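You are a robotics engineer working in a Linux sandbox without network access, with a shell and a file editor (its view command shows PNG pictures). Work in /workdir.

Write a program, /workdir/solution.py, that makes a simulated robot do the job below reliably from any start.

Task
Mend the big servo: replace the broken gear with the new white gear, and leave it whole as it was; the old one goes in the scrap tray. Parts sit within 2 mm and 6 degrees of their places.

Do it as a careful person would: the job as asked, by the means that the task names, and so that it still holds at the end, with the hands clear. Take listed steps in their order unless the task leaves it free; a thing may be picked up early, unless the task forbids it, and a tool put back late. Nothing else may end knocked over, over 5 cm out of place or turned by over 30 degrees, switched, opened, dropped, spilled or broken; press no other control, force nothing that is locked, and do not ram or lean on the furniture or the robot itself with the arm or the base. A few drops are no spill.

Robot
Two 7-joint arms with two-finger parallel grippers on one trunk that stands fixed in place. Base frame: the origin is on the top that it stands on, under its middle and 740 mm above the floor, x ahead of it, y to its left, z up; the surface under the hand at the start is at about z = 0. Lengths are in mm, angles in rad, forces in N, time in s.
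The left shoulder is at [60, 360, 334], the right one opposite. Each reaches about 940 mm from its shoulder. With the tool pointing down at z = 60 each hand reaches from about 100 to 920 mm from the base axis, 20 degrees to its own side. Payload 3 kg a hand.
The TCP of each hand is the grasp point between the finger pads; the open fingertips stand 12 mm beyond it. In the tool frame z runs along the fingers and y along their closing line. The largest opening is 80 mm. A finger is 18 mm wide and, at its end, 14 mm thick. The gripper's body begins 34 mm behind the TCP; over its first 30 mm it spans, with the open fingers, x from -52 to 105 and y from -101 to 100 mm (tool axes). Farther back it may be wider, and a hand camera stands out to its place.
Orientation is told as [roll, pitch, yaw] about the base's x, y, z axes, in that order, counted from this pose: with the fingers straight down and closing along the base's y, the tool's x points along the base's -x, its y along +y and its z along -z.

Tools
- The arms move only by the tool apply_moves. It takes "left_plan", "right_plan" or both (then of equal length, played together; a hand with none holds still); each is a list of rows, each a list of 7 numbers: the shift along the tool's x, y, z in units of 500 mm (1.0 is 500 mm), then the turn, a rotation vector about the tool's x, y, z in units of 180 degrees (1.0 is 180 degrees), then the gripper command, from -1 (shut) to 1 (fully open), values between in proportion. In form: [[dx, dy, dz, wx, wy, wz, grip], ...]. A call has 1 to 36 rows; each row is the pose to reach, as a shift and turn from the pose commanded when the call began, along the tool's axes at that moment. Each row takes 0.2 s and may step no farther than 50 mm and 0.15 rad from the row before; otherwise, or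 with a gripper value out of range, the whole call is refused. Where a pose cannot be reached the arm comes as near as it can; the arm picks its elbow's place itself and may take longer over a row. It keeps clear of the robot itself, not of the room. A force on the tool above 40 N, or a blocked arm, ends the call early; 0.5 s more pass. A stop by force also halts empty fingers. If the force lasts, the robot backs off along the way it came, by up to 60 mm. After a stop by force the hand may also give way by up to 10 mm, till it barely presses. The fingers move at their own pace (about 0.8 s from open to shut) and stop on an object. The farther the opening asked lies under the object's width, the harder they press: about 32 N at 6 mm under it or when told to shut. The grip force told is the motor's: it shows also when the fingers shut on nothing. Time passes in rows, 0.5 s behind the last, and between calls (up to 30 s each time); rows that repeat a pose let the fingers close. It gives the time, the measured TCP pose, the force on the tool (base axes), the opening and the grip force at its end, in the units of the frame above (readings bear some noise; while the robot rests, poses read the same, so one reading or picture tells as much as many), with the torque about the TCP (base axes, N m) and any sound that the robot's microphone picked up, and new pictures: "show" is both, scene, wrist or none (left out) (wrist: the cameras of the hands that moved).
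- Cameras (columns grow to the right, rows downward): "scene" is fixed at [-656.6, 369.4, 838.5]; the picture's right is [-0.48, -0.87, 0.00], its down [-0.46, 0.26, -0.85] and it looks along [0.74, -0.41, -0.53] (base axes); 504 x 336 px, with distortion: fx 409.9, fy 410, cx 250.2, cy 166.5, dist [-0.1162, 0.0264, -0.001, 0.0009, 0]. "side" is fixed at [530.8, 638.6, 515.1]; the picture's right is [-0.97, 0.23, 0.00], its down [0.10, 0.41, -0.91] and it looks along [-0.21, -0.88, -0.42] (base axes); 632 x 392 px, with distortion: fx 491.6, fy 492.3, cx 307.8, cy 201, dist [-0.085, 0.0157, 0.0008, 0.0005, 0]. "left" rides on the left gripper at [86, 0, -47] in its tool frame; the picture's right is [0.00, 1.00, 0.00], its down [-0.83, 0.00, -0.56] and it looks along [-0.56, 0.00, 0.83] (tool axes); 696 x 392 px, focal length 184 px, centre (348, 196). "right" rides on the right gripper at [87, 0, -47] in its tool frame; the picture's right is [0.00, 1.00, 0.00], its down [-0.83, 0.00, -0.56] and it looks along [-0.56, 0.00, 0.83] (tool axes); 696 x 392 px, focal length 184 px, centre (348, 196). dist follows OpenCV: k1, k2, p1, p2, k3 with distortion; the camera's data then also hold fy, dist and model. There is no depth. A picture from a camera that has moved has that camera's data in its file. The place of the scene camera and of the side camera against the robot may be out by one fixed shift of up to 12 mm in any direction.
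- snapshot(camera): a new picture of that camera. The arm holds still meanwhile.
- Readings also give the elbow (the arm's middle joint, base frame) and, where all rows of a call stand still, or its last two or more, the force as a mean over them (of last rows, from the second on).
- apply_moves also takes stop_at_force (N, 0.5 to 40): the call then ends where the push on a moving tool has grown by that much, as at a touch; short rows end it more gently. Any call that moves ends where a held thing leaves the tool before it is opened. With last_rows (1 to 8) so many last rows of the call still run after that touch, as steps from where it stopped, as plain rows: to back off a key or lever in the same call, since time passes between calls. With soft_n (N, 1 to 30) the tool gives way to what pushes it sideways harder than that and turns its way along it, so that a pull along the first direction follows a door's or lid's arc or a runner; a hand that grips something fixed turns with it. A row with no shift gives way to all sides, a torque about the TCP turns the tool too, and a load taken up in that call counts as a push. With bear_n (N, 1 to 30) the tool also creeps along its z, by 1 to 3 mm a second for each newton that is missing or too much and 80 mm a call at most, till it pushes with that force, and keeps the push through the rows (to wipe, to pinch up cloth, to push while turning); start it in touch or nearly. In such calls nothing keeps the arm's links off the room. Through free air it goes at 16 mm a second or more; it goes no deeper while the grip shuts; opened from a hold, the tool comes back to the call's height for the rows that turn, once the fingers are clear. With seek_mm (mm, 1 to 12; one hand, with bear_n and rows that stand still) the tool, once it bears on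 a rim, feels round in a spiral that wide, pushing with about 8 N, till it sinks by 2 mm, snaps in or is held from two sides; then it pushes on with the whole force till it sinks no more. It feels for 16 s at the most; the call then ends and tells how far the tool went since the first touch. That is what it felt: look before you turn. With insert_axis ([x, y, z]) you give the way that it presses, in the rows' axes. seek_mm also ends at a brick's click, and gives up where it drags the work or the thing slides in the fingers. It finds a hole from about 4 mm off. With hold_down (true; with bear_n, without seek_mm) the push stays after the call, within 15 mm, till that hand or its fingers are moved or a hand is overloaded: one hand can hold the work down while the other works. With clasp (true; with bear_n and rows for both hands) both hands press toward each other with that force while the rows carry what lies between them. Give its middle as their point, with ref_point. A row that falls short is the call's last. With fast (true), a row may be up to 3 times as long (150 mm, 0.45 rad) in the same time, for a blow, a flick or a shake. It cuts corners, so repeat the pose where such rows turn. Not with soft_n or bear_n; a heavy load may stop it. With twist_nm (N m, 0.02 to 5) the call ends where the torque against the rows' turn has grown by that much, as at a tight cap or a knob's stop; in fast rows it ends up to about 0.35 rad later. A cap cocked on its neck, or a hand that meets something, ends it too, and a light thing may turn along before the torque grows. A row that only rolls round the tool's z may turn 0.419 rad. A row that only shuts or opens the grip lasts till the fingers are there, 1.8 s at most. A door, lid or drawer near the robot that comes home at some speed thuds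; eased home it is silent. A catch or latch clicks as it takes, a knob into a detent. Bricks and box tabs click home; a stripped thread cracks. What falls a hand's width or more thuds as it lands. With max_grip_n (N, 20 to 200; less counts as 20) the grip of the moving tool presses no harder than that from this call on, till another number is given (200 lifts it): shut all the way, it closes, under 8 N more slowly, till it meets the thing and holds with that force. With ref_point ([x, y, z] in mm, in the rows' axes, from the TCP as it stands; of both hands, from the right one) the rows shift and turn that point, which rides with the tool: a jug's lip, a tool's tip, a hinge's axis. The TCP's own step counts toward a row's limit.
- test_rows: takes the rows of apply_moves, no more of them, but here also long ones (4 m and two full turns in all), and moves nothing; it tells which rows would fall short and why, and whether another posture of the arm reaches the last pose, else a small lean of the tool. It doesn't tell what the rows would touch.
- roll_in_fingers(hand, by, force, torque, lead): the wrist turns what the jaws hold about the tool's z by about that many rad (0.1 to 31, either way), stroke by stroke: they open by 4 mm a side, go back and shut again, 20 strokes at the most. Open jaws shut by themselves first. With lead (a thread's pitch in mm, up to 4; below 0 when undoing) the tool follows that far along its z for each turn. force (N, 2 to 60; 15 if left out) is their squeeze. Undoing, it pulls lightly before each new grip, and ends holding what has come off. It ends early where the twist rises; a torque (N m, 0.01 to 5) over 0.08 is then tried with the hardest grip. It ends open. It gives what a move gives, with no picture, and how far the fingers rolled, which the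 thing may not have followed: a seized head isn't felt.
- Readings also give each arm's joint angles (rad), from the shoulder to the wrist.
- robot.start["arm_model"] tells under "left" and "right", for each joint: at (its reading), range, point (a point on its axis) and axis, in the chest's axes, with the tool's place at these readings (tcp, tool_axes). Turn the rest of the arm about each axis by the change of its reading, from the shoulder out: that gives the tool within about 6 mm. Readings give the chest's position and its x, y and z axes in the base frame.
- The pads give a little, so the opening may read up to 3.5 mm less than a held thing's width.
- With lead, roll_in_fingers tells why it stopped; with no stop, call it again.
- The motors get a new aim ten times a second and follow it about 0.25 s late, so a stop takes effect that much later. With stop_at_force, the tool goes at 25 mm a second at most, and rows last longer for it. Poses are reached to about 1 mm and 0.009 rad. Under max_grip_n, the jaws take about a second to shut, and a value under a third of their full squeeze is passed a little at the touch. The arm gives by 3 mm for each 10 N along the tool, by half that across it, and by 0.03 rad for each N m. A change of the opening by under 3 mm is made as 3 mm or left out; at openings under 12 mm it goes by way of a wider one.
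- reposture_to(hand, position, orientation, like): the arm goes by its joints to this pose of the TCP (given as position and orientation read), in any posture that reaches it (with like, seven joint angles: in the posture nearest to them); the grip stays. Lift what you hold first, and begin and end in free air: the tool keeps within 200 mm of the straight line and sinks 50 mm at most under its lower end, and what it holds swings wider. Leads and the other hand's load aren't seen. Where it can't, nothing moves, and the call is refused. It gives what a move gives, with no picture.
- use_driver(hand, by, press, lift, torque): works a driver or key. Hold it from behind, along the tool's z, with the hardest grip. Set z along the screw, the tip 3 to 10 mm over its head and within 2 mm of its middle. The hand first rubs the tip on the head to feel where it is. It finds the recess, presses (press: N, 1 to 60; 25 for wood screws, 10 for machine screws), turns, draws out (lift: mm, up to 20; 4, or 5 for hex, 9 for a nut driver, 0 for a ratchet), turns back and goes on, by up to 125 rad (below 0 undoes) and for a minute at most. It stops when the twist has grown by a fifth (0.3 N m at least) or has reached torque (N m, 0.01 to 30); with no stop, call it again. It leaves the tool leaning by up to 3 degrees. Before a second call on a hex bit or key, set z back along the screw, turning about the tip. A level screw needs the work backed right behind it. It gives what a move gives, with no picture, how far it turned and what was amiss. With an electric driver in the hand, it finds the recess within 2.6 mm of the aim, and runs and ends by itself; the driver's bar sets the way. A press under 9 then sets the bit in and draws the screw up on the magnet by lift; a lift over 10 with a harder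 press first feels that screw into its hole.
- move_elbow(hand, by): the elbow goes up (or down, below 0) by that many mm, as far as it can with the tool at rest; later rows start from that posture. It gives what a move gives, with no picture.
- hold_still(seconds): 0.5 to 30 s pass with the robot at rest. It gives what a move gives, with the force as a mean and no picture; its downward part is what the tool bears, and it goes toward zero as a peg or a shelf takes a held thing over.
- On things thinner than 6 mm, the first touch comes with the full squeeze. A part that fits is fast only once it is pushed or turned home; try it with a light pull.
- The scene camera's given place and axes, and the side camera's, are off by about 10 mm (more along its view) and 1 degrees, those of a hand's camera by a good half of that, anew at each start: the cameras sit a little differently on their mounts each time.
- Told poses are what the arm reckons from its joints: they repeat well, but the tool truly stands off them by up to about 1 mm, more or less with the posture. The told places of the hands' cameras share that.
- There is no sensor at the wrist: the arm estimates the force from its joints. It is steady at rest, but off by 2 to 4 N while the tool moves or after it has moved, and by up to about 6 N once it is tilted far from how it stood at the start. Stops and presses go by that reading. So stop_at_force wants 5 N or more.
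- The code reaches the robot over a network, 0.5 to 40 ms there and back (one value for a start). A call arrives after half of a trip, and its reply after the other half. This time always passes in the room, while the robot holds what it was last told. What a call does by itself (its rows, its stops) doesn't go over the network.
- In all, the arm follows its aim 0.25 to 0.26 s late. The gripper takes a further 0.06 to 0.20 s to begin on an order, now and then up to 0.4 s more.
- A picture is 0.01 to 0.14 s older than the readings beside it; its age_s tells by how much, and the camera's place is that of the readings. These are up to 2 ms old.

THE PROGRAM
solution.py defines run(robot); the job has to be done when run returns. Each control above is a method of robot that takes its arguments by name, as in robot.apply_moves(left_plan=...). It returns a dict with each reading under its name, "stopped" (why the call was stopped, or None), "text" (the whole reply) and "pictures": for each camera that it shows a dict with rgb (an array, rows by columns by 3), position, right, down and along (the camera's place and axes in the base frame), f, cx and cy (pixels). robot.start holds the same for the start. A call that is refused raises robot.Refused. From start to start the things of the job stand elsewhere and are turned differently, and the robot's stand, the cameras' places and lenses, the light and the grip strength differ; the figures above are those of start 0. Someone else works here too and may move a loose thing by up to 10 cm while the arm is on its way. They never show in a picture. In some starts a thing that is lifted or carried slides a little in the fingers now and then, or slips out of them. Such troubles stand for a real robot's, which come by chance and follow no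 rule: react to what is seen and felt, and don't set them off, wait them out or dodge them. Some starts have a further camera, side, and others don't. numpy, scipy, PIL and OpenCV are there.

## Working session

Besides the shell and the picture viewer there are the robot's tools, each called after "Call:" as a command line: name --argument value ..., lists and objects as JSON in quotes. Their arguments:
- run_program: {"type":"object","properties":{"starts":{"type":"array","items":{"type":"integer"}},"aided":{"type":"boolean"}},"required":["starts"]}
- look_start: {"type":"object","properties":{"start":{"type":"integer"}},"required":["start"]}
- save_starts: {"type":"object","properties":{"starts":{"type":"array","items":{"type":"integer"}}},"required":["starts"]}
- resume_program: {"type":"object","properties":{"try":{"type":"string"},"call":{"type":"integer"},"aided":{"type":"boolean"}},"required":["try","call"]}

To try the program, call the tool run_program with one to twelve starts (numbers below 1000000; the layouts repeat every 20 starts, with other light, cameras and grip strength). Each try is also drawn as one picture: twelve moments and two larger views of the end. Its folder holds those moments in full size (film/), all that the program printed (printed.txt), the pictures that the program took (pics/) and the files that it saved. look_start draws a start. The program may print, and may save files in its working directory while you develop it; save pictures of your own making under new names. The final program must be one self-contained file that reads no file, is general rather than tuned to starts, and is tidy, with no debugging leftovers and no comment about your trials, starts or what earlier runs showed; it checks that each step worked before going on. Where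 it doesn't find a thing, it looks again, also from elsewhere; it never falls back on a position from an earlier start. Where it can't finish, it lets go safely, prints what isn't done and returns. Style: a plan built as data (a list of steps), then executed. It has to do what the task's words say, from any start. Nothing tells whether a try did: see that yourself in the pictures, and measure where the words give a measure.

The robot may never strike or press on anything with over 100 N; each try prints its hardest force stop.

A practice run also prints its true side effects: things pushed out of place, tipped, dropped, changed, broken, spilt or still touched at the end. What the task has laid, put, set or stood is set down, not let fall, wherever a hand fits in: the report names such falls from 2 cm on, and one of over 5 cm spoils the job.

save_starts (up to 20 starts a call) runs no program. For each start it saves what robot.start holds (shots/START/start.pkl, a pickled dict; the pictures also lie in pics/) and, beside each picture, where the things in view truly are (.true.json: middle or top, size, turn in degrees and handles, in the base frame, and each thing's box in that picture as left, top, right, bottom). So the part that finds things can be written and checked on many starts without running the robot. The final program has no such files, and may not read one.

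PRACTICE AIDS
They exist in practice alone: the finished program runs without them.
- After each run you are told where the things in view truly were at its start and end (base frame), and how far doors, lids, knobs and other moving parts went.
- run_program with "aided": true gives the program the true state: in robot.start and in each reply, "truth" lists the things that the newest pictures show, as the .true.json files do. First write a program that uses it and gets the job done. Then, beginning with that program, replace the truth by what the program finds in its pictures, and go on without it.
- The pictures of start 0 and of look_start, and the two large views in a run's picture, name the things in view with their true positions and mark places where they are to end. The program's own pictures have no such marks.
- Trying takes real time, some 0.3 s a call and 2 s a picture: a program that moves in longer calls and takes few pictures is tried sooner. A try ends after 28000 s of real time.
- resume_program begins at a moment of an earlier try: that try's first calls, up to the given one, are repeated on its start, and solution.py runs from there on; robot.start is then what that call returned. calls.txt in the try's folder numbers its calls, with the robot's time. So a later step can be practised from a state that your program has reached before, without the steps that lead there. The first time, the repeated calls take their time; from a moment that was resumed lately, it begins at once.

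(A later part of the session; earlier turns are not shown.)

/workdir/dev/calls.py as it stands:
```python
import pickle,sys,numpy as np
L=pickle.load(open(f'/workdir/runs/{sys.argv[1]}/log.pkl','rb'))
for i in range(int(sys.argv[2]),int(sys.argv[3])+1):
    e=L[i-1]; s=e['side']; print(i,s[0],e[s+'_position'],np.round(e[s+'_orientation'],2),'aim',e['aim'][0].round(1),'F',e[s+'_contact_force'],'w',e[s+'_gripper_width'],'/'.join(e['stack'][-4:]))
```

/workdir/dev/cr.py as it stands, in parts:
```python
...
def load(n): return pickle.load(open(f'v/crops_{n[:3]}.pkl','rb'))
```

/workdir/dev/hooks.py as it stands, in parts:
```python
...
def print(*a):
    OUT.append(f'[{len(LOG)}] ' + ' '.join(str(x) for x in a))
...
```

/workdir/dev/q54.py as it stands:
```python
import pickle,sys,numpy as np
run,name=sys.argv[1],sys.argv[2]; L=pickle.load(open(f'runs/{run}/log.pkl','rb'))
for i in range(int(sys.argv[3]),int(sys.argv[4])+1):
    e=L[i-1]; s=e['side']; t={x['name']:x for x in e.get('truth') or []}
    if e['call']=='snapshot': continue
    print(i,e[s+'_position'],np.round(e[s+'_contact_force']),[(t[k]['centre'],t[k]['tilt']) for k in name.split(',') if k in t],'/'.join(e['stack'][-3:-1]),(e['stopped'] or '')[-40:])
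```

```bash
cd /workdir; cat /tmp/tele.out | tail -12; for s in 522 523 531; do echo == $s; grep -vE ' test |heard|mark|sits' runs/064_start$s/out.txt | grep -E 'setback|>>|MOVED|SLID|STOP' -A1 | cut -c1-200; done
```

```text
9 {'dis': (280, -100), 'cov': (80, 163), 'out': (280, 60), 'bra': (280, 320), 'bro': (149, -211), 'whi': (238, 190)}
11 {'dis': (140, 140), 'cov': (375, 69), 'out': (180, -40), 'bra': (240, -60), 'bro': (318, -134), 'whi': (288, 239)}
13 {'dis': (440, -240), 'cov': (148, 105), 'out': (480, -300), 'bra': (380, -200), 'bro': (189, -119), 'whi': (288, 238)}
15 {'dis': (300, -80), 'cov': (148, 105), 'out': (360, 100), 'bra': (200, -60), 'bro': (241, -186), 'whi': (288, 239)}
17 {'dis': (300, -100), 'cov': (400, 263), 'out': (300, 40), 'bra': (240, -100), 'bro': (192, -243), 'whi': (237, 189)}
19 {'dis': (140, 140), 'cov': (360, -297), 'out': (340, -40), 'bra': (200, -60), 'bro': (292, -140), 'whi': (287, 239)}
base Counter({'ok': 100})
white gear 0 {}
brass gear 240 {'ok': 183, 'L-0.3ok': 2, 'R-0.2ok': 8, 'R-0.3ok': 8, 'Lok': 24, 'LLok': 6, 'L+0.7ok': 2, 'R+0.7ok': 3, 'R+0.4ok': 2, 'R+0.5ok': 1, 'L+0.5Lok': 1}
output gear 240 {'ok': 211, 'Lok': 12, 'R+0.4ok': 3, 'R-0.2ok': 6, 'R-0.3ok': 7, 'R-0.2Lok': 1}
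cover 240 {'ok': 145, 'Lok': 24, 'R3ok': 30, 'R2ok': 26, 'R1ok': 4, 'R+0.73ok': 6, 'wrongway': 1, 'R-0.3ok': 1, 'R-0.22ok': 2, 'R+0.53ok': 1}
disc 240 {'ok': 206, 'R+0.7ok': 6, 'R-0.2ok': 9, 'L+0.7ok': 1, 'Lok': 11, 'R+0.4ok': 2, 'R-0.3ok': 2, 'L-0.3ok': 1, 'R+0.5ok': 2}
== 522
[230]    SLID white gear [ 1.5 -0.1  6.8  8.3] -> [ 0.4 -0.6  8.8  7.7] tilt 23 tcp [194.4, 133.6, 56.8] w 23.9 put_on/fetch/take/rise/move/play
[230]   took white gear right w 23.9 [-0.9  0.  10.5]
--
[367]    STOP  5 (right hand): the force on the tool changed by as much as was asked [354.0, -202.8, 41.3] put_on/fetch/take/move/play
[367] setback: the fingers do not get round the cover
[375]   inspect cover True (360.5 -217.1 1.3 | 0 0 89.9) true (360 -217 0 | 0 -90)
--
[472] setback: the disc does not sit in its place
[482]   inspect disc True (203.2 -17.5 79.5 | 0 0 84.4) true (203 -17 79 | 0 -96)
--
[551] setback: the disc does not sit in its place
[559]   inspect disc True (202.9 -17.4 79.3 | 0 0 72.0) true (203 -17 79 | 0 -108)
== 523
[88]    STOP stopped in row 6 (right hand): the held thing left the tool [341.8, -28.9, 66.9] take_off/set_down/go/travel/play
[88]    SLID gear cover [1.1 0.2 8.7 0. ] -> [-26.9  28.5  51.1   0. ] tilt 0 tcp [341.8, -28.9, 66.9] w 0.0 take_off/set_down/go/travel/play
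[88] setback: the cover slipped from the fingers
[95]   inspect cover False guess (341.8 -46.3 0.0 | 0 0 90.2) true (314 -19 0 | 0 -89)
--
[435]    SLID gear cover [ 0.4  1.1 11.7  0. ] -> [ 0.6 -0.6 11.3  0. ] tilt 0 tcp [253.4, 50.6, 85.3] w 31.3 put_on/feel_on/lower/rise/move/play
[443]   lower left 2.0 [253.3  50.6  75.8] [ 0.1 -0.5  0.2]
== 531
[90]    STOP stopped in row 6 (right hand): the held thing left the tool [206.4, -30.4, 97.0] take_off/set_down/go/travel/play
[90]    SLID gear cover [ 1.4 -0.1  9.4  0. ] -> [31.5 80.7 76.8 28.3] tilt 85 tcp [206.4, -30.4, 97.0] w 0.0 take_off/set_down/go/travel/play
[90] setback: the cover slipped from the fingers
[97]   inspect cover False guess (206.5 -48.1 0.0 | 0 0 89.9) true (109 -53 0 | 90 -174)
--
[154]    MOVED servo disc [140.0, 140.0, 5.0] -> [173.0, 211.0, 5.0] tilt 0 tcp [136.1, 157.1, 63.2] take_off/fetch/locate/search/look_down/look_from/go/travel/play
[162]   inspect cover False guess (279.7 -52.9 0.0 | 0 0 89.9) true (109 -53 0 | 90 -174)
--
[190]   >> Search cover 140 False
[235]   lower left 9.8 [126.4 -35.3  46.7] [-0.7 -0.1  1.6]
[237]    MOVED gear cover [125.0, -51.0, 16.0] -> [125.0, -46.0, 19.0] tilt 73 tcp [126.0, -25.7, 47.3] take_off/fetch/locate/stand_up/roll/move/play
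[238]    MOVED gear cover [125.0, -46.0, 19.0] -> [124.0, -40.0, 21.0] tilt 55 tcp [124.5, -15.0, 47.1] take_off/fetch/locate/stand_up/roll/move/play
[239]    MOVED gear cover [124.0, -40.0, 21.0] -> [124.0, -33.0, 21.0] tilt 37 tcp [123.5, -5.9, 42.8] take_off/fetch/locate/stand_up/roll/move/play
[240]    MOVED gear cover [124.0, -33.0, 21.0] -> [124.0, -36.0, 15.0] tilt 0 tcp [122.3, -0.3, 36.1] take_off/fetch/locate/stand_up/roll/move/play
[249]   inspect cover True (107.4 -37.3 1.1 | 0 0 5.7) true (107 -38 0 | 0 -174)
--
[406]    SLID white gear [ 1.4 -0.4 12.8  0. ] -> [ 1.5 -0.1 14.7  0.3] tilt 1 tcp [253.9, 34.6, 92.7] w 10.2 put_on/feel_on/settle/move/play
[423]   lower left 1.4 [253.3  34.4  72.1] [-0.4 -1.2  2. ]
```

```bash
cd /workdir && grep -vE ' test ' runs/064_start522/out.txt | awk -F'[][]' '$2>=400' | cut -c1-200; grep -E "mount" runs/064_start522/out.txt;  grep -vE ' test ' runs/064_start522/out.txt | grep -E 'take_off disc' -A8 | cut -c1-200
```

```text
[423]    >> heard: snap
[426]   let go (203.2 -17.5 48.0 | 0 0 90.2)
[429]   mark [0.1 0.1 0. ] 1.04
[429]   sits cover True true (203 -17 48 | 0 -90)
[429] put_on disc
[433]   inspect disc True (340.2 -99.6 0.4 | 0 0 90.0) true (340 -99 0 | 0 -90)
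[450]   took disc right w 33.0 [-0.1  0.  14.2]
[466]    >> heard: snap
[469]   let go (203.2 -17.5 79.0 | 0 0 89.9)
[472]   sits disc False true (203 -17 79 | 0 -96)
[472] setback: the disc does not sit in its place
[478]   sits disc False true (203 -17 79 | 0 -96)
[482]   inspect disc True (203.2 -17.5 79.5 | 0 0 84.4) true (203 -17 79 | 0 -96)
[499]    >> heard: pop
[499]   took disc right w 33.0 [-0.1  0.  13.9]
[508]   let go (339.9 -100.1 9.9 | 0 0 89.8)
[517]   inspect disc True (339.9 -99.7 0.3 | 0 0 89.8) true (340 -99 0 | 0 -90)
[531]   took disc right w 33.0 [ 0.6  0.  13.4]
[545]    >> heard: snap
[548]   let go (203.2 -17.5 79.0 | 0 0 89.9)
[551]   sits disc False true (203 -17 79 | 0 -108)
[551] setback: the disc does not sit in its place
[555]   sits disc False true (203 -17 79 | 0 -108)
[559]   inspect disc True (202.9 -17.4 79.3 | 0 0 72.0) true (203 -17 79 | 0 -108)
[576]    >> heard: pop
[576]   took disc right w 33.0 [-0.  0. 14.]
[585]   let go (340.1 -99.8 9.7 | 0 0 89.7)
[594]   inspect disc True (340.0 -100.2 0.3 | 0 0 90.0) true (340 -99 0 | 0 -90)
[607]   took disc right w 33.0 [-0.2  0.  13.8]
[624]    >> heard: snap
[627]   let go (203.2 -17.5 79.0 | 0 0 89.9)
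[630]   mark [ 0.2  0.5 -0. ] 0.98
[630]   sits disc True true (203 -17 79 | 0 -90)
[630] scrap broken gear
[634]   tray True 2 (296.0 28.3 0.0 | 0 0 119.7)
[638]   inspect broken gear True (303.1 31.5 3.9 | 0 0 -150.0) true (303 32 4 | 0 30)
[638] rest
[640] The servo is mended.
[41]   mount [1.449e+00 4.880e-01 5.738e+00 1.600e-02 1.700e-02 2.000e-03] (203.2 -17.5 0.0 | 0 0 90.2) (203.2 -17.5 79.0 | 0 0 89.9)
[49] take_off disc
[62]    >> heard: pop
[63]   took disc right w 33.0 [-0.   0.  13.5]
[72]   let go (340.2 -99.9 0.7 | 0 0 89.9)
[77]   inspect disc True (340.3 -99.8 1.2 | 0 0 89.9) true (340 -99 0 | 0 -90)
[77] take_off cover
[93]    >> heard: pop
[94]   took cover right w 31.5 [17.8 -0.  24.1]
[103]   let go (360.6 -217.1 0.3 | 0 0 89.9)
```

```bash
cd /workdir && python3 - <<'E'
import pickle,numpy as np
L=pickle.load(open('runs/064_start522/log.pkl','rb'))
for a,b in ((452,472),(533,551),(609,630)):
    for i in range(a,b):
        e=L[i-1]; t={x['name']:x for x in e.get('truth') or []}.get('servo disc')
        print(i,e['right_position'],np.round(e['right_orientation'],3),np.round(e['right_contact_force']),e['right_gripper_width'],t and (t['centre'],t['yaw'],t['tilt']),'/'.join(e['stack'][-4:-1]))
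    print()
E
```

```text
452 [202.9, -17.8, 105.0] [0.    0.    1.576] [1. 2. 1.] 33.0 ([203.0, -17.0, 96.0], -95.0, 1) feel_on/settle/move
453 [203.4, -17.7, 105.2] [0.    0.    1.576] [1. 2. 0.] 33.0 ([203.0, -17.0, 96.0], -95.0, 1) feel_on/settle/move
454 [203.5, -17.8, 105.2] [0.    0.    1.576] [-0.  2.  0.] 33.0 ([203.0, -17.0, 96.0], -95.0, 1) feel_on/settle/move
455 [203.5, -16.6, 105.6] [0.    0.    1.576] [-1.  2.  1.] 33.0 ([203.0, -16.0, 96.0], -95.0, 1) feel_on/settle/move
456 [202.5, -18.0, 105.3] [0.    0.    1.576] [-1.  3. -1.] 33.0 ([202.0, -18.0, 95.0], -95.0, 1) feel_on/settle/move
457 [202.7, -17.7, 103.0] [ 0.    -0.002  1.576] [-1.  3.  0.] 33.0 ([203.0, -17.0, 93.0], -95.0, 1) lower/rise/move
458 [202.6, -17.7, 100.7] [0.    0.    1.576] [ 0.  1. -1.] 33.0 ([202.0, -17.0, 91.0], -95.0, 1) lower/rise/move
459 [202.3, -17.6, 98.3] [0.    0.    1.576] [ 0.  1. -0.] 33.0 ([202.0, -17.0, 89.0], -95.0, 1) lower/rise/move
460 [203.2, -17.6, 96.8] [0.    0.    1.576] [-1.  1.  0.] 33.0 ([203.0, -17.0, 87.0], -95.0, 1) lower/rise/move
461 [203.2, -17.6, 95.2] [0.    0.    1.576] [-2.  2.  0.] 33.0 ([203.0, -17.0, 85.0], -95.0, 1) lower/rise/move
462 [203.1, -17.4, 94.7] [ 0.    -0.002  1.576] [-2.  1.  3.] 33.0 ([203.0, -17.0, 85.0], -95.0, 1) press_home/rise/move
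463 [202.8, -17.5, 94.5] [-0.002 -0.003  1.576] [-1.  1.  7.] 33.0 ([203.0, -17.0, 85.0], -95.0, 1) press_home/rise/move
464 [203.2, -17.1, 94.7] [ 0.    -0.002  1.576] [-3. -1. 11.] 33.0 ([203.0, -17.0, 85.0], -95.0, 1) press_home/rise/move
465 [203.1, -17.1, 94.6] [-0.002 -0.003  1.576] [-2. -1. 14.] 33.0 ([203.0, -16.0, 85.0], -95.0, 1) press_home/rise/move
466 [203.2, -16.7, 93.5] [ 0.    -0.003  1.576] [-4. -3. 19.] 33.0 ([203.0, -16.0, 84.0], -95.0, 1) press_home/rise/move
467 [203.1, -16.8, 93.6] [0.    0.    1.576] [-1.  1.  1.] 33.0 ([203.0, -16.0, 84.0], -96.0, 1) put_on/relax/move
468 [203.1, -16.8, 93.5] [0.    0.    1.576] [-1.  1.  0.] 42.0 ([203.0, -17.0, 84.0], -96.0, 0) put_on/let_go/set_jaws
469 [203.3, -17.0, 128.5] [ 0.    -0.002  1.574] [ 0.  2. -1.] 42.0 ([203.0, -17.0, 84.0], -96.0, 0) let_go/rise/move
470 [203.3, -16.8, 128.5] [ 0.    -0.002  1.574] [ 0.  2. -0.] 79.8 ([203.0, -17.0, 84.0], -96.0, 0) put_on/set_jaws
471 [202.9, 50.3, 134.6] [0.    0.    1.576] [ 0.  2. -1.] 79.8 ([203.0, -17.0, 84.0], -96.0, 0) look_from/go/travel

533 [203.2, -17.0, 104.5] [ 0.    -0.006  1.573] [-1.  1.  0.] 32.5 ([203.0, -17.0, 96.0], -107.0, 1) feel_on/settle/move
534 [203.2, -17.0, 102.8] [ 0.    -0.006  1.573] [-0.  1.  0.] 32.5 ([203.0, -17.0, 94.0], -107.0, 1) lower/rise/move
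535 [203.2, -16.9, 100.5] [ 0.    -0.006  1.573] [-0.  1.  0.] 32.5 ([203.0, -17.0, 92.0], -107.0, 1) lower/rise/move
536 [203.2, -16.9, 98.9] [ 0.    -0.006  1.573] [-1.  1.  1.] 32.5 ([203.0, -17.0, 90.0], -107.0, 1) lower/rise/move
537 [203.4, -17.0, 96.3] [ 0.    -0.006  1.573] [-1.  1.  2.] 32.5 ([203.0, -17.0, 88.0], -107.0, 1) lower/rise/move
538 [203.4, -16.7, 94.3] [ 0.    -0.006  1.573] [-0.  0.  2.] 32.5 ([203.0, -17.0, 86.0], -107.0, 1) lower/rise/move
539 [203.4, -16.8, 94.3] [ 0.    -0.006  1.573] [-0.  0.  2.] 32.5 ([203.0, -17.0, 86.0], -107.0, 1) lower/rise/move
540 [203.1, -16.8, 93.5] [ 0.    -0.006  1.573] [1. 0. 2.] 32.5 ([203.0, -17.0, 85.0], -107.0, 1) press_home/rise/move
541 [203.2, -16.6, 93.2] [ 0.    -0.006  1.573] [-0. -1.  8.] 32.5 ([203.0, -17.0, 85.0], -107.0, 1) press_home/rise/move
542 [203.2, -16.3, 93.2] [ 0.    -0.006  1.573] [-1. -2. 10.] 32.5 ([203.0, -17.0, 85.0], -107.0, 0) press_home/rise/move
543 [203.5, -16.0, 93.3] [ 0.    -0.006  1.573] [-1. -2. 13.] 32.5 ([203.0, -16.0, 85.0], -107.0, 0) press_home/rise/move
544 [203.6, -16.1, 93.2] [ 0.    -0.007  1.574] [-2. -2. 16.] 32.5 ([203.0, -16.0, 85.0], -107.0, 0) press_home/rise/move
545 [203.3, -16.3, 92.3] [ 0.    -0.005  1.572] [-1. -3. 17.] 32.5 ([203.0, -17.0, 84.0], -107.0, 0) press_home/rise/move
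546 [203.2, -16.3, 92.3] [ 0.    -0.005  1.572] [1. 1. 2.] 32.8 ([203.0, -17.0, 84.0], -107.0, 1) put_on/relax/move
547 [203.2, -16.3, 92.3] [ 0.    -0.005  1.572] [0. 1. 2.] 42.6 ([203.0, -17.0, 84.0], -108.0, 0) put_on/let_go/set_jaws
548 [202.9, -16.8, 127.5] [ 0.    -0.007  1.573] [ 0.  3. -2.] 42.6 ([203.0, -17.0, 84.0], -108.0, 0) let_go/rise/move
549 [202.9, -16.7, 127.4] [ 0.    -0.007  1.573] [ 0.  3. -2.] 79.8 ([203.0, -17.0, 84.0], -108.0, 0) put_on/set_jaws
550 [202.7, 50.5, 133.6] [ 0.002 -0.002  1.573] [-2.  1.  1.] 79.8 ([203.0, -17.0, 84.0], -108.0, 0) look_from/go/travel

609 [203.0, -17.2, 104.4] [0.002 0.003 1.573] [2. 1. 2.] 33.0 ([203.0, -17.0, 96.0], -90.0, 0) feel_on/settle/move
610 [203.0, -17.1, 104.6] [0.002 0.003 1.573] [2. 1. 2.] 33.0 ([203.0, -17.0, 96.0], -90.0, 0) feel_on/settle/move
611 [203.4, -18.3, 104.7] [0.002 0.003 1.573] [1. 2. 1.] 33.0 ([203.0, -18.0, 96.0], -90.0, 0) feel_on/settle/move
612 [203.1, -17.1, 104.8] [0.002 0.003 1.573] [2. 2. 0.] 33.0 ([203.0, -17.0, 96.0], -90.0, 0) feel_on/settle/move
613 [203.1, -17.2, 104.7] [0.002 0.003 1.573] [2. 2. 0.] 33.0 ([203.0, -17.0, 96.0], -90.0, 0) feel_on/settle/move
614 [203.4, -17.7, 103.0] [0.002 0.003 1.573] [0. 2. 0.] 33.0 ([203.0, -17.0, 94.0], -90.0, 0) lower/rise/move
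615 [203.2, -17.6, 100.6] [0.    0.003 1.573] [2. 2. 1.] 33.0 ([203.0, -17.0, 92.0], -90.0, 0) lower/rise/move
616 [203.3, -17.5, 99.3] [0.002 0.003 1.573] [1. 2. 1.] 33.0 ([203.0, -17.0, 91.0], -90.0, 0) lower/rise/move
617 [203.1, -17.7, 96.7] [0.002 0.003 1.573] [0. 1. 2.] 33.0 ([203.0, -17.0, 88.0], -90.0, 0) lower/rise/move
618 [203.2, -17.6, 94.6] [0.002 0.003 1.573] [-0.  1.  2.] 33.0 ([203.0, -17.0, 86.0], -90.0, 0) lower/rise/move
619 [203.2, -17.7, 93.7] [0.    0.003 1.573] [-0.  0.  3.] 33.0 ([203.0, -17.0, 85.0], -90.0, 0) press_home/rise/move
620 [203.3, -17.6, 93.6] [0.    0.003 1.573] [-0.  0.  6.] 33.0 ([203.0, -17.0, 85.0], -90.0, 0) press_home/rise/move
621 [203.4, -17.3, 93.5] [0.    0.003 1.573] [-1. -1.  9.] 33.0 ([203.0, -17.0, 85.0], -90.0, 0) press_home/rise/move
622 [203.2, -16.9, 93.4] [-0.002  0.     1.571] [-2. -1. 14.] 33.0 ([203.0, -17.0, 85.0], -90.0, 0) press_home/rise/move
623 [203.1, -16.9, 93.3] [-0.004 -0.002  1.571] [-0. -1. 16.] 33.0 ([203.0, -17.0, 85.0], -90.0, 0) press_home/rise/move
624 [203.3, -17.1, 92.3] [-0.002  0.     1.571] [-2. -2. 17.] 33.0 ([203.0, -17.0, 84.0], -90.0, 1) press_home/rise/move
625 [203.2, -17.0, 92.4] [-0.002  0.002  1.571] [0. 0. 3.] 33.0 ([203.0, -17.0, 84.0], -90.0, 1) put_on/relax/move
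626 [203.2, -17.0, 92.3] [-0.002  0.002  1.571] [0. 0. 2.] 42.0 ([203.0, -17.0, 84.0], -90.0, 0) put_on/let_go/set_jaws
627 [203.3, -17.3, 127.5] [-0.002  0.002  1.571] [ 1.  2. -2.] 42.0 ([203.0, -17.0, 84.0], -90.0, 0) let_go/rise/move
628 [203.3, -17.3, 127.3] [-0.002  0.002  1.571] [ 1.  2. -2.] 79.8 ([203.0, -17.0, 84.0], -90.0, 0) put_on/set_jaws
629 [202.9, 50.4, 134.2] [-0.002  0.002  1.571] [ 0. -0.  1.] 79.8 ([203.0, -17.0, 84.0], -90.0, 0) look_from/go/travel
```

Call:
run_program --starts '[533,534,535,536,537,538,539,540,541,542,543,544]' --aided true

```text
start 533: the program ran to its end; ended at 674 s after 671 calls; force stops 0; side effects: none; picture: runs/065_start533/film.png
truly, at the start (base frame, mm): white gear middle [233.0, 222.0, 15.0], turned -77.0 degrees; gear cover middle [253.0, 50.0, 63.0], turned -90.0 degrees; servo disc middle [253.0, 33.0, 84.0], turned -90.0 degrees; scrap tray top [188.0, -119.0, 4.0], turned -80.0 degrees; servo leaflet middle [534.0, 105.0, 133.0], turned -105.0 degrees; number six rib middle [487.0, 483.0, 18.0], turned -180.0 degrees; number three rib middle [454.0, 476.0, 18.0], turned 180.0 degrees; number eight rib middle [421.0, 487.0, 18.0], turned -180.0 degrees; number one rib middle [388.0, 471.0, 18.0], turned 180.0 degrees; number five rib middle [355.0, 480.0, 18.0], turned -180.0 degrees; number nine rib middle [322.0, 489.0, 18.0], turned -180.0 degrees; number two rib middle [289.0, 474.0, 18.0], turned -180.0 degrees
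truly, at the end (base frame, mm): white gear middle [253.0, 33.0, 58.0], turned -76.0 degrees; gear cover middle [253.0, 50.0, 63.0], turned -90.0 degrees; servo disc middle [253.0, 33.0, 84.0], turned -90.0 degrees; scrap tray top [188.0, -119.0, 4.0], turned -80.0 degrees
calls 530 cpu 12 setbacks 1 | [530] The servo is mended.

start 534: the program ran to its end; ended at 571 s after 558 calls; force stops 0; side effects: none; picture: runs/065_start534/film.png
truly, at the start (base frame, mm): white gear middle [267.0, 232.0, 11.0], turned -102.0 degrees; gear cover middle [253.0, 50.0, 63.0], turned -90.0 degrees; servo disc middle [253.0, 33.0, 84.0], turned -90.0 degrees; scrap tray top [256.0, -114.0, 4.0], turned -64.0 degrees; servo leaflet middle [509.0, 36.0, 133.0], turned -96.0 degrees; scrap tray middle [256.0, -114.0, 10.0], turned -64.0 degrees; number six rib middle [487.0, 483.0, 18.0], turned -180.0 degrees; number three rib middle [454.0, 476.0, 18.0], turned 180.0 degrees; number eight rib middle [421.0, 487.0, 18.0], turned -180.0 degrees
truly, at the end (base frame, mm): white gear middle [253.0, 33.0, 58.0], turned -42.0 degrees; gear cover middle [253.0, 50.0, 63.0], turned -90.0 degrees; servo disc middle [253.0, 33.0, 84.0], turned -90.0 degrees; broken gear middle [249.0, -117.0, 9.0], turned -155.0 degrees; scrap tray top [256.0, -114.0, 4.0], turned -64.0 degrees
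calls 446 cpu 10 setbacks 0 | [446] The servo is mended.

start 535: the program ran to its end; ended at 606 s after 605 calls; force stops 0; side effects: none; picture: runs/065_start535/film.png
truly, at the start (base frame, mm): white gear middle [243.0, 225.0, 15.0], turned -57.0 degrees; gear cover middle [253.0, 50.0, 63.0], turned -90.0 degrees; servo disc middle [253.0, 33.0, 84.0], turned -90.0 degrees; scrap tray top [241.0, -187.0, 4.0], turned -91.0 degrees; servo leaflet middle [517.0, -39.0, 133.0], turned -101.0 degrees; number six rib middle [487.0, 483.0, 18.0], turned -180.0 degrees; number three rib middle [454.0, 476.0, 18.0], turned 180.0 degrees; number eight rib middle [421.0, 487.0, 18.0], turned -180.0 degrees; scrap tray middle [241.0, -187.0, 10.0], turned -91.0 degrees; number one rib middle [388.0, 471.0, 18.0], turned 180.0 degrees; number five rib middle [355.0, 480.0, 18.0], turned -180.0 degrees; number nine rib middle [322.0, 489.0, 18.0], turned -180.0 degrees
truly, at the end (base frame, mm): white gear middle [253.0, 33.0, 58.0], turned -57.0 degrees; gear cover middle [253.0, 50.0, 63.0], turned -90.0 degrees; servo disc middle [253.0, 33.0, 84.0], turned -90.0 degrees; broken gear middle [241.0, -186.0, 9.0], turned 173.0 degrees; scrap tray top [241.0, -187.0, 4.0], turned -91.0 degrees
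calls 480 cpu 12 setbacks 0 | [480] The servo is mended.

start 536: the program ran to its end; ended at 917 s after 877 calls; force stops 0; side effects: none; picture: runs/065_start536/film.png
truly, at the start (base frame, mm): white gear middle [273.0, 236.0, 16.0], turned -88.0 degrees; gear cover middle [253.0, 50.0, 63.0], turned -90.0 degrees; servo disc middle [253.0, 33.0, 84.0], turned -90.0 degrees; scrap tray top [275.0, -108.0, 4.0], turned 162.0 degrees; servo leaflet middle [477.0, 5.0, 133.0], turned -98.0 degrees; scrap tray middle [275.0, -108.0, 10.0], turned 162.0 degrees; number six rib middle [487.0, 483.0, 18.0], turned -180.0 degrees; number three rib middle [454.0, 476.0, 18.0], turned 180.0 degrees; number eight rib middle [421.0, 487.0, 18.0], turned -180.0 degrees; number one rib middle [388.0, 471.0, 18.0], turned 180.0 degrees
truly, at the end (base frame, mm): white gear middle [253.0, 33.0, 58.0], turned -74.0 degrees; gear cover middle [253.0, 50.0, 63.0], turned -90.0 degrees; servo disc middle [253.0, 33.0, 84.0], turned -90.0 degrees; broken gear middle [273.0, -109.0, 9.0], turned -153.0 degrees; scrap tray top [275.0, -108.0, 4.0], turned 162.0 degrees
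calls 704 cpu 16 setbacks 2 | [704] The servo is mended.

start 537: the program ran to its end; ended at 572 s after 572 calls; force stops 0; side effects: none; picture: runs/065_start537/film.png
truly, at the start (base frame, mm): white gear middle [280.0, 169.0, 11.0], turned -78.0 degrees; gear cover middle [203.0, 0.0, 63.0], turned -90.0 degrees; servo disc middle [203.0, -17.0, 84.0], turned -90.0 degrees; scrap tray top [192.0, -244.0, 4.0], turned -52.0 degrees; servo leaflet middle [471.0, -92.0, 133.0], turned -99.0 degrees; scrap tray middle [192.0, -244.0, 10.0], turned -52.0 degrees
truly, at the end (base frame, mm): white gear middle [203.0, -17.0, 58.0], turned -62.0 degrees; gear cover middle [203.0, 0.0, 63.0], turned -90.0 degrees; servo disc middle [203.0, -17.0, 84.0], turned -91.0 degrees; broken gear middle [186.0, -250.0, 9.0], turned -142.0 degrees; scrap tray top [192.0, -244.0, 4.0], turned -52.0 degrees
calls 458 cpu 10 setbacks 0 | [458] The servo is mended.

start 538: the program ran to its end; ended at 595 s after 578 calls; force stops 0; side effects: none; picture: runs/065_start538/film.png
truly, at the start (base frame, mm): white gear middle [204.0, 195.0, 11.0], turned -99.0 degrees; gear cover middle [203.0, 50.0, 63.0], turned -90.0 degrees; servo disc middle [203.0, 33.0, 84.0], turned -90.0 degrees; scrap tray top [108.0, -119.0, 4.0], turned -59.0 degrees; servo leaflet middle [490.0, 4.0, 133.0], turned -103.0 degrees; number six rib middle [437.0, 483.0, 18.0], turned -180.0 degrees; number three rib middle [404.0, 476.0, 18.0], turned -180.0 degrees; number eight rib middle [371.0, 487.0, 18.0], turned -180.0 degrees; number one rib middle [338.0, 472.0, 18.0], turned -180.0 degrees; number five rib middle [305.0, 481.0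, 18.0], turned -180.0 degrees; number nine rib middle [272.0, 490.0, 18.0], turned -180.0 degrees; number two rib middle [239.0, 474.0, 18.0], turned -180.0 degrees
truly, at the end (base frame, mm): white gear middle [203.0, 33.0, 58.0], turned -38.0 degrees; gear cover middle [203.0, 50.0, 63.0], turned -90.0 degrees; servo disc middle [203.0, 33.0, 84.0], turned -91.0 degrees; broken gear middle [110.0, -119.0, 9.0], turned 166.0 degrees; scrap tray top [108.0, -119.0, 4.0], turned -59.0 degrees
calls 462 cpu 11 setbacks 0 | [462] The servo is mended.

start 539: the program ran to its end; ended at 626 s after 614 calls; force stops 0; side effects: none; picture: runs/065_start539/film.png
truly, at the start (base frame, mm): white gear middle [259.0, 216.0, 11.0], turned -116.0 degrees; gear cover middle [253.0, 50.0, 63.0], turned -90.0 degrees; servo disc middle [253.0, 33.0, 84.0], turned -90.0 degrees; scrap tray top [293.0, -140.0, 4.0], turned -88.0 degrees; servo leaflet middle [526.0, -80.0, 133.0], turned -76.0 degrees; number six rib middle [487.0, 483.0, 18.0], turned -180.0 degrees; number three rib middle [454.0, 476.0, 18.0], turned -180.0 degrees; scrap tray middle [293.0, -140.0, 10.0], turned -88.0 degrees; number eight rib middle [421.0, 487.0, 18.0], turned -180.0 degrees; number one rib middle [388.0, 472.0, 18.0], turned -180.0 degrees; number five rib middle [355.0, 481.0, 18.0], turned -180.0 degrees
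truly, at the end (base frame, mm): white gear middle [253.0, 33.0, 58.0], turned 61.0 degrees; gear cover middle [253.0, 50.0, 63.0], turned -90.0 degrees; servo disc middle [253.0, 33.0, 84.0], turned -90.0 degrees; broken gear middle [293.0, -140.0, 9.0], turned -179.0 degrees; scrap tray top [293.0, -140.0, 4.0], turned -88.0 degrees
calls 487 cpu 12 setbacks 1 | [487] The servo is mended.

start 540: the program ran to its end; ended at 558 s after 580 calls; force stops 0; side effects: none; picture: runs/065_start540/film.png
truly, at the start (base frame, mm): white gear middle [265.0, 83.0, 11.0], turned -77.0 degrees; gear cover middle [253.0, -50.0, 63.0], turned -90.0 degrees; servo disc middle [253.0, -67.0, 84.0], turned -90.0 degrees; scrap tray top [108.0, -111.0, 4.0], turned 113.0 degrees; servo leaflet middle [563.0, -43.0, 133.0], turned -73.0 degrees
truly, at the end (base frame, mm): white gear middle [253.0, -67.0, 58.0], turned -25.0 degrees; gear cover middle [253.0, -50.0, 63.0], turned -90.0 degrees; servo disc middle [253.0, -67.0, 84.0], turned -90.0 degrees; broken gear middle [110.0, -110.0, 9.0], turned 160.0 degrees; scrap tray top [108.0, -111.0, 4.0], turned 113.0 degrees; number six rib middle [487.0, 383.0, 18.0], turned -180.0 degrees; number three rib middle [454.0, 376.0, 18.0], turned 180.0 degrees
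calls 462 cpu 11 setbacks 0 | [462] The servo is mended.

start 541: the program ran to its end; ended at 555 s after 579 calls; force stops 0; side effects: none; picture: runs/065_start541/film.png
truly, at the start (base frame, mm): white gear middle [263.0, 184.0, 11.0], turned -80.0 degrees; gear cover middle [253.0, 50.0, 63.0], turned -90.0 degrees; servo disc middle [253.0, 33.0, 84.0], turned -90.0 degrees; servo leaflet middle [539.0, 26.0, 133.0], turned -98.0 degrees; number three rib middle [454.0, 476.0, 18.0], turned 180.0 degrees; number six rib middle [487.0, 483.0, 18.0], turned -180.0 degrees; number one rib middle [388.0, 471.0, 18.0], turned 180.0 degrees; number eight rib middle [421.0, 487.0, 18.0], turned -180.0 degrees; number five rib middle [355.0, 480.0, 18.0], turned -180.0 degrees; number nine rib middle [322.0, 489.0, 18.0], turned -180.0 degrees; number two rib middle [289.0, 474.0, 18.0], turned -180.0 degrees; number seven rib middle [256.0, 485.0, 18.0], turned -180.0 degrees
truly, at the end (base frame, mm): white gear middle [253.0, 33.0, 58.0], turned -20.0 degrees; gear cover middle [253.0, 50.0, 63.0], turned -90.0 degrees; servo disc middle [253.0, 33.0, 84.0], turned -89.0 degrees
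calls 457 cpu 12 setbacks 0 | [457] The servo is mended.

start 542: the program ran to its end; ended at 587 s after 618 calls; force stops 0; side effects: none; picture: runs/065_start542/film.png
truly, at the start (base frame, mm): white gear middle [196.0, 133.0, 16.0], turned -105.0 degrees; gear cover middle [203.0, 0.0, 63.0], turned -90.0 degrees; servo disc middle [203.0, -17.0, 84.0], turned -90.0 degrees; scrap tray top [296.0, 29.0, 4.0], turned -60.0 degrees; servo leaflet middle [520.0, -20.0, 133.0], turned -75.0 degrees; number six rib middle [437.0, 433.0, 18.0], turned -180.0 degrees; number three rib middle [404.0, 426.0, 18.0], turned 180.0 degrees; number eight rib middle [371.0, 437.0, 18.0], turned -180.0 degrees; number one rib middle [338.0, 421.0, 18.0], turned 180.0 degrees
truly, at the end (base frame, mm): white gear middle [203.0, -17.0, 58.0], turned -105.0 degrees; gear cover middle [203.0, 0.0, 63.0], turned -90.0 degrees; servo disc middle [203.0, -17.0, 84.0], turned -90.0 degrees; broken gear middle [296.0, 29.0, 9.0], turned 41.0 degrees; scrap tray top [296.0, 29.0, 4.0], turned -61.0 degrees
calls 495 cpu 11 setbacks 0 | [495] The servo is mended.

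start 543: the program ran to its end; ended at 560 s after 569 calls; force stops 0; side effects: none; picture: runs/065_start543/film.png
truly, at the start (base frame, mm): white gear middle [257.0, 193.0, 11.0], turned -97.0 degrees; gear cover middle [253.0, 50.0, 63.0], turned -90.0 degrees; servo disc middle [253.0, 33.0, 84.0], turned -90.0 degrees; scrap tray top [229.0, -176.0, 4.0], turned -102.0 degrees; servo leaflet middle [535.0, 104.0, 133.0], turned -81.0 degrees; number six rib middle [487.0, 483.0, 18.0], turned -180.0 degrees
truly, at the end (base frame, mm): white gear middle [253.0, 33.0, 58.0], turned -37.0 degrees; gear cover middle [253.0, 50.0, 63.0], turned -90.0 degrees; servo disc middle [253.0, 33.0, 84.0], turned -90.0 degrees; scrap tray top [229.0, -176.0, 4.0], turned -102.0 degrees
calls 455 cpu 11 setbacks 0 | [455] The servo is mended.

start 544: the program ran to its end; ended at 564 s after 571 calls; force stops 1, the hardest at 40 N; side effects: none; picture: runs/065_start544/film.png
truly, at the start (base frame, mm): white gear middle [265.0, 225.0, 11.0], turned -60.0 degrees; gear cover middle [253.0, 50.0, 63.0], turned -90.0 degrees; servo disc middle [253.0, 33.0, 84.0], turned -90.0 degrees; scrap tray top [313.0, -121.0, 4.0], turned -91.0 degrees; servo leaflet middle [544.0, 106.0, 133.0], turned -105.0 degrees; scrap tray middle [313.0, -121.0, 10.0], turned -91.0 degrees; number six rib middle [487.0, 483.0, 18.0], turned -180.0 degrees; number three rib middle [454.0, 476.0, 18.0], turned 180.0 degrees; number eight rib middle [421.0, 487.0, 18.0], turned -180.0 degrees; number one rib middle [388.0, 471.0, 18.0], turned 180.0 degrees; number five rib middle [355.0, 480.0, 18.0], turned -180.0 degrees
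truly, at the end (base frame, mm): white gear middle [253.0, 33.0, 58.0], turned -1.0 degrees; gear cover middle [253.0, 50.0, 63.0], turned -90.0 degrees; servo disc middle [253.0, 33.0, 84.0], turned -90.0 degrees; broken gear middle [313.0, -121.0, 9.0], turned 179.0 degrees; scrap tray top [313.0, -121.0, 4.0], turned -91.0 degrees; servo leaflet middle [544.0, 106.0, 133.0], turned -105.0 degrees
calls 459 cpu 10 setbacks 0 | [459] The servo is mended.
```

```bash
cd /workdir; for s in 533 536 539 544; do echo == $s; grep -vE ' test |heard|mark|sits' runs/065_start$s/out.txt | grep -E 'setback|>>|MOVED|SLID|STOP' | cut -c1-220; done; for s in 533 541 543; do tail -5 runs/065_start$s/out.txt | head -3 | cut -c1-150; done; grep -B4 -A4 STOP runs/065_start544/out.txt | cut -c1-200
```

```text
== 533
[157]    STOP stopped in row 5 (right hand): the held thing left the tool [384.5, -268.5, 52.2] take_off/set_down/go/travel/play
[157] setback: the brass gear slipped from the fingers
== 536
[300]    MOVED brass gear [140.0, -59.0, 5.0] -> [68.0, -97.0, 5.0] tilt 0 tcp [150.1, -45.5, 53.7] put_on/fetch/take/go/travel/play
[315] setback: the fingers missed the brass gear
[400]    STOP stopped in row 6 (right hand): the held thing left the tool [141.0, -59.8, 53.2] put_on/fetch/take/rise/move/play
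[400]    SLID brass gear [-0.1 -0.5 12.7  0. ] -> [ 0.2 60.4 46.  52.3] tilt 157 tcp [141.0, -59.8, 53.2] w 0.0 put_on/fetch/take/rise/move/play
[400] setback: the brass gear slipped from the fingers
== 539
[223]    STOP stopped in row 6 (right hand): the held thing left the tool [261.1, 113.5, 80.1] put_on/go/travel/play
[223]    SLID white gear [-0.5  0.5 12.1  0. ] -> [-36.6  -0.9  75.    0. ] tilt 0 tcp [261.1, 113.5, 80.1] w 0.0 put_on/go/travel/play
[223] setback: the white gear slipped from the fingers
== 544
[240]    STOP e tool passed its limit at 40 N (the readings are from after the stop) [265.3, 225.7, 23.1] put_on/fetch/take/set_jaws/play
[288]    SLID brass gear [ 1.   0.9 11.9  0. ] -> [ 1.9 -0.7 11.9  0. ] tilt 0 tcp [257.7, -121.1, 51.9] w 10.5 put_on/go/travel/play
[517] scrap broken gear
[521]   tray True 2 (188.6 -119.5 0.0 | 0 0 100.0)
[525]   inspect broken gear True (186.7 -121.0 3.0 | 0 0 -169.9) true (186 -121 4 | 0 6)
[445] scrap broken gear
[449]   tray True 2 (256.9 -76.1 0.0 | 0 0 177.1)
[453]   inspect broken gear True (257.3 -76.0 3.9 | 0 0 87.6) true (257 -77 4 | 0 -92)
[444] scrap broken gear
[448]   tray True 2 (228.7 -175.5 0.0 | 0 0 77.8)
[452]   inspect broken gear True (229.9 -176.2 3.5 | 0 0 167.6) true (230 -177 4 | 0 -12)
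[215]   tray True 2 (313.8 -120.3 0.0 | 0 0 89.2)
[219]   inspect broken gear True (313.7 -119.9 4.0 | 0 0 -1.0) true (313 -121 4 | 0 179)
[219] put_on white gear
[224]   inspect white gear True (264.6 225.8 5.7 | 0 0 90.1) true (265 225 6 | 0 -60)
[240]    STOP e tool passed its limit at 40 N (the readings are from after the stop) [265.3, 225.7, 23.1] put_on/fetch/take/set_jaws/play
[242]   took white gear right w 10.5 [ 0.5 -0.  17.4]
[262]   let go (253.0 33.9 53.0 | 0 0 90.1)
[265]   mark [-0.1  0.2  0. ] 0.97
[265]   sits white gear True true (253 33 53 | 0 -1)
```

```bash
cd /workdir && python3 dev/calls.py 065_start544 232 243 | cut -c1-200;  python3 dev/q54.py 065_start544 'white gear' 237 243 | cut -c1-170; grep -l "passed its limit" runs/0[3-6]*/out.txt | wc -l; grep -h "passed its limit" runs/0{33,34,35,40,45,54,64,65}_*/out.txt | cut -c75-200
```

```text
232 r [264.9, 226.3, 35.7] [0.   0.   0.53] aim [264.7 226.   35.1] F [-0.9, -0.3, -0.1] w 22.4 take/settle/move/play
233 r [265.5, 225.9, 33.1] [0.   0.   0.53] aim [264.9 226.   35.2] F [0.2, 0.0, 0.0] w 22.4 lower/rise/move/play
234 r [265.4, 225.9, 30.8] [0.   0.   0.53] aim [264.9 226.   33.1] F [0.9, -0.1, 0.9] w 22.4 lower/rise/move/play
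235 r [265.2, 226.1, 28.9] [0.   0.   0.53] aim [264.9 226.   31. ] F [1.1, 0.5, 0.7] w 22.4 lower/rise/move/play
236 r [265.5, 225.9, 26.4] [0.   0.   0.53] aim [264.9 226.   28.9] F [0.9, 0.5, 0.0] w 22.4 lower/rise/move/play
237 r [265.5, 226.1, 25.0] [0.   0.   0.53] aim [264.9 226.   26.8] F [1.4, 0.2, -0.5] w 22.4 lower/rise/move/play
238 r [265.4, 225.8, 23.1] [0.   0.   0.53] aim [264.9 226.   24.7] F [1.1, 0.1, -0.8] w 22.4 lower/rise/move/play
239 r [265.4, 225.8, 23.1] [0.   0.   0.53] aim [264.9 226.   22.6] F [1.0, 0.2, -0.8] w 22.4 lower/rise/move/play
240 r [265.3, 225.7, 23.1] [0.   0.   0.53] aim [264.9 226.   22.3] F [1.0, 1.2, -1.4] w 10.5 fetch/take/set_jaws/play
241 r [265.2, 225.6, 26.9] [0.   0.   0.53] aim [265.3 225.7  23.1] F [0.6, 1.1, -3.8] w 10.5 take/rise/move/play
242 r [265.3, 225.4, 57.7] [0.   0.   0.53] aim [265.3 225.7  27.1] F [1.5, 0.5, -2.6] w 10.5 take/rise/move/play
243 r [253.1, 34.4, 102.7] [ 0.   -0.    1.57] aim [265.3 225.7  58.1] F [0.2, 0.0, -2.4] w 10.5 put_on/go/travel/play
237 [265.5, 226.1, 25.0] [ 1.  0. -0.] [([265.0, 225.0, 11.0], 0)] rise/move 
238 [265.4, 225.8, 23.1] [ 1.  0. -1.] [([265.0, 225.0, 11.0], 0)] rise/move 
239 [265.4, 225.8, 23.1] [ 1.  0. -1.] [([265.0, 225.0, 11.0], 0)] rise/move 
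240 [265.3, 225.7, 23.1] [ 1.  1. -1.] [([265.0, 225.0, 11.0], 0)] take/set_jaws e commanded pose is now the measured one
241 [265.2, 225.6, 26.9] [ 1.  1. -4.] [([265.0, 225.0, 14.0], 0)] rise/move 
242 [265.3, 225.4, 57.7] [ 2.  0. -3.] [([265.0, 225.0, 45.0], 0)] rise/move 
243 [253.1, 34.4, 102.7] [ 0.  0. -2.] [([253.0, 33.0, 90.0], 0)] go/travel 
18
 the stop) [182.7, 217.7, 22.4] put_on/fetch/take/set_jaws/play
 the stop) [109.4, 86.0, 45.9] take_off/fetch/locate/search/look_down/look_from/go/travel/play
 the stop) [110.1, 82.5, 47.1] take_off/fetch/locate/search/look_down/look_from/go/travel/play
 the stop) [110.2, 82.4, 47.1] take_off/fetch/locate/search/look_down/look_from/go/travel/play
 the stop) [110.2, 82.6, 47.0] take_off/fetch/locate/search/look_down/look_from/go/travel/play
 the stop) [109.3, 82.8, 47.0] take_off/fetch/locate/search/look_down/look_from/go/travel/play
 the stop) [265.3, 225.7, 23.1] put_on/fetch/take/set_jaws/play
```

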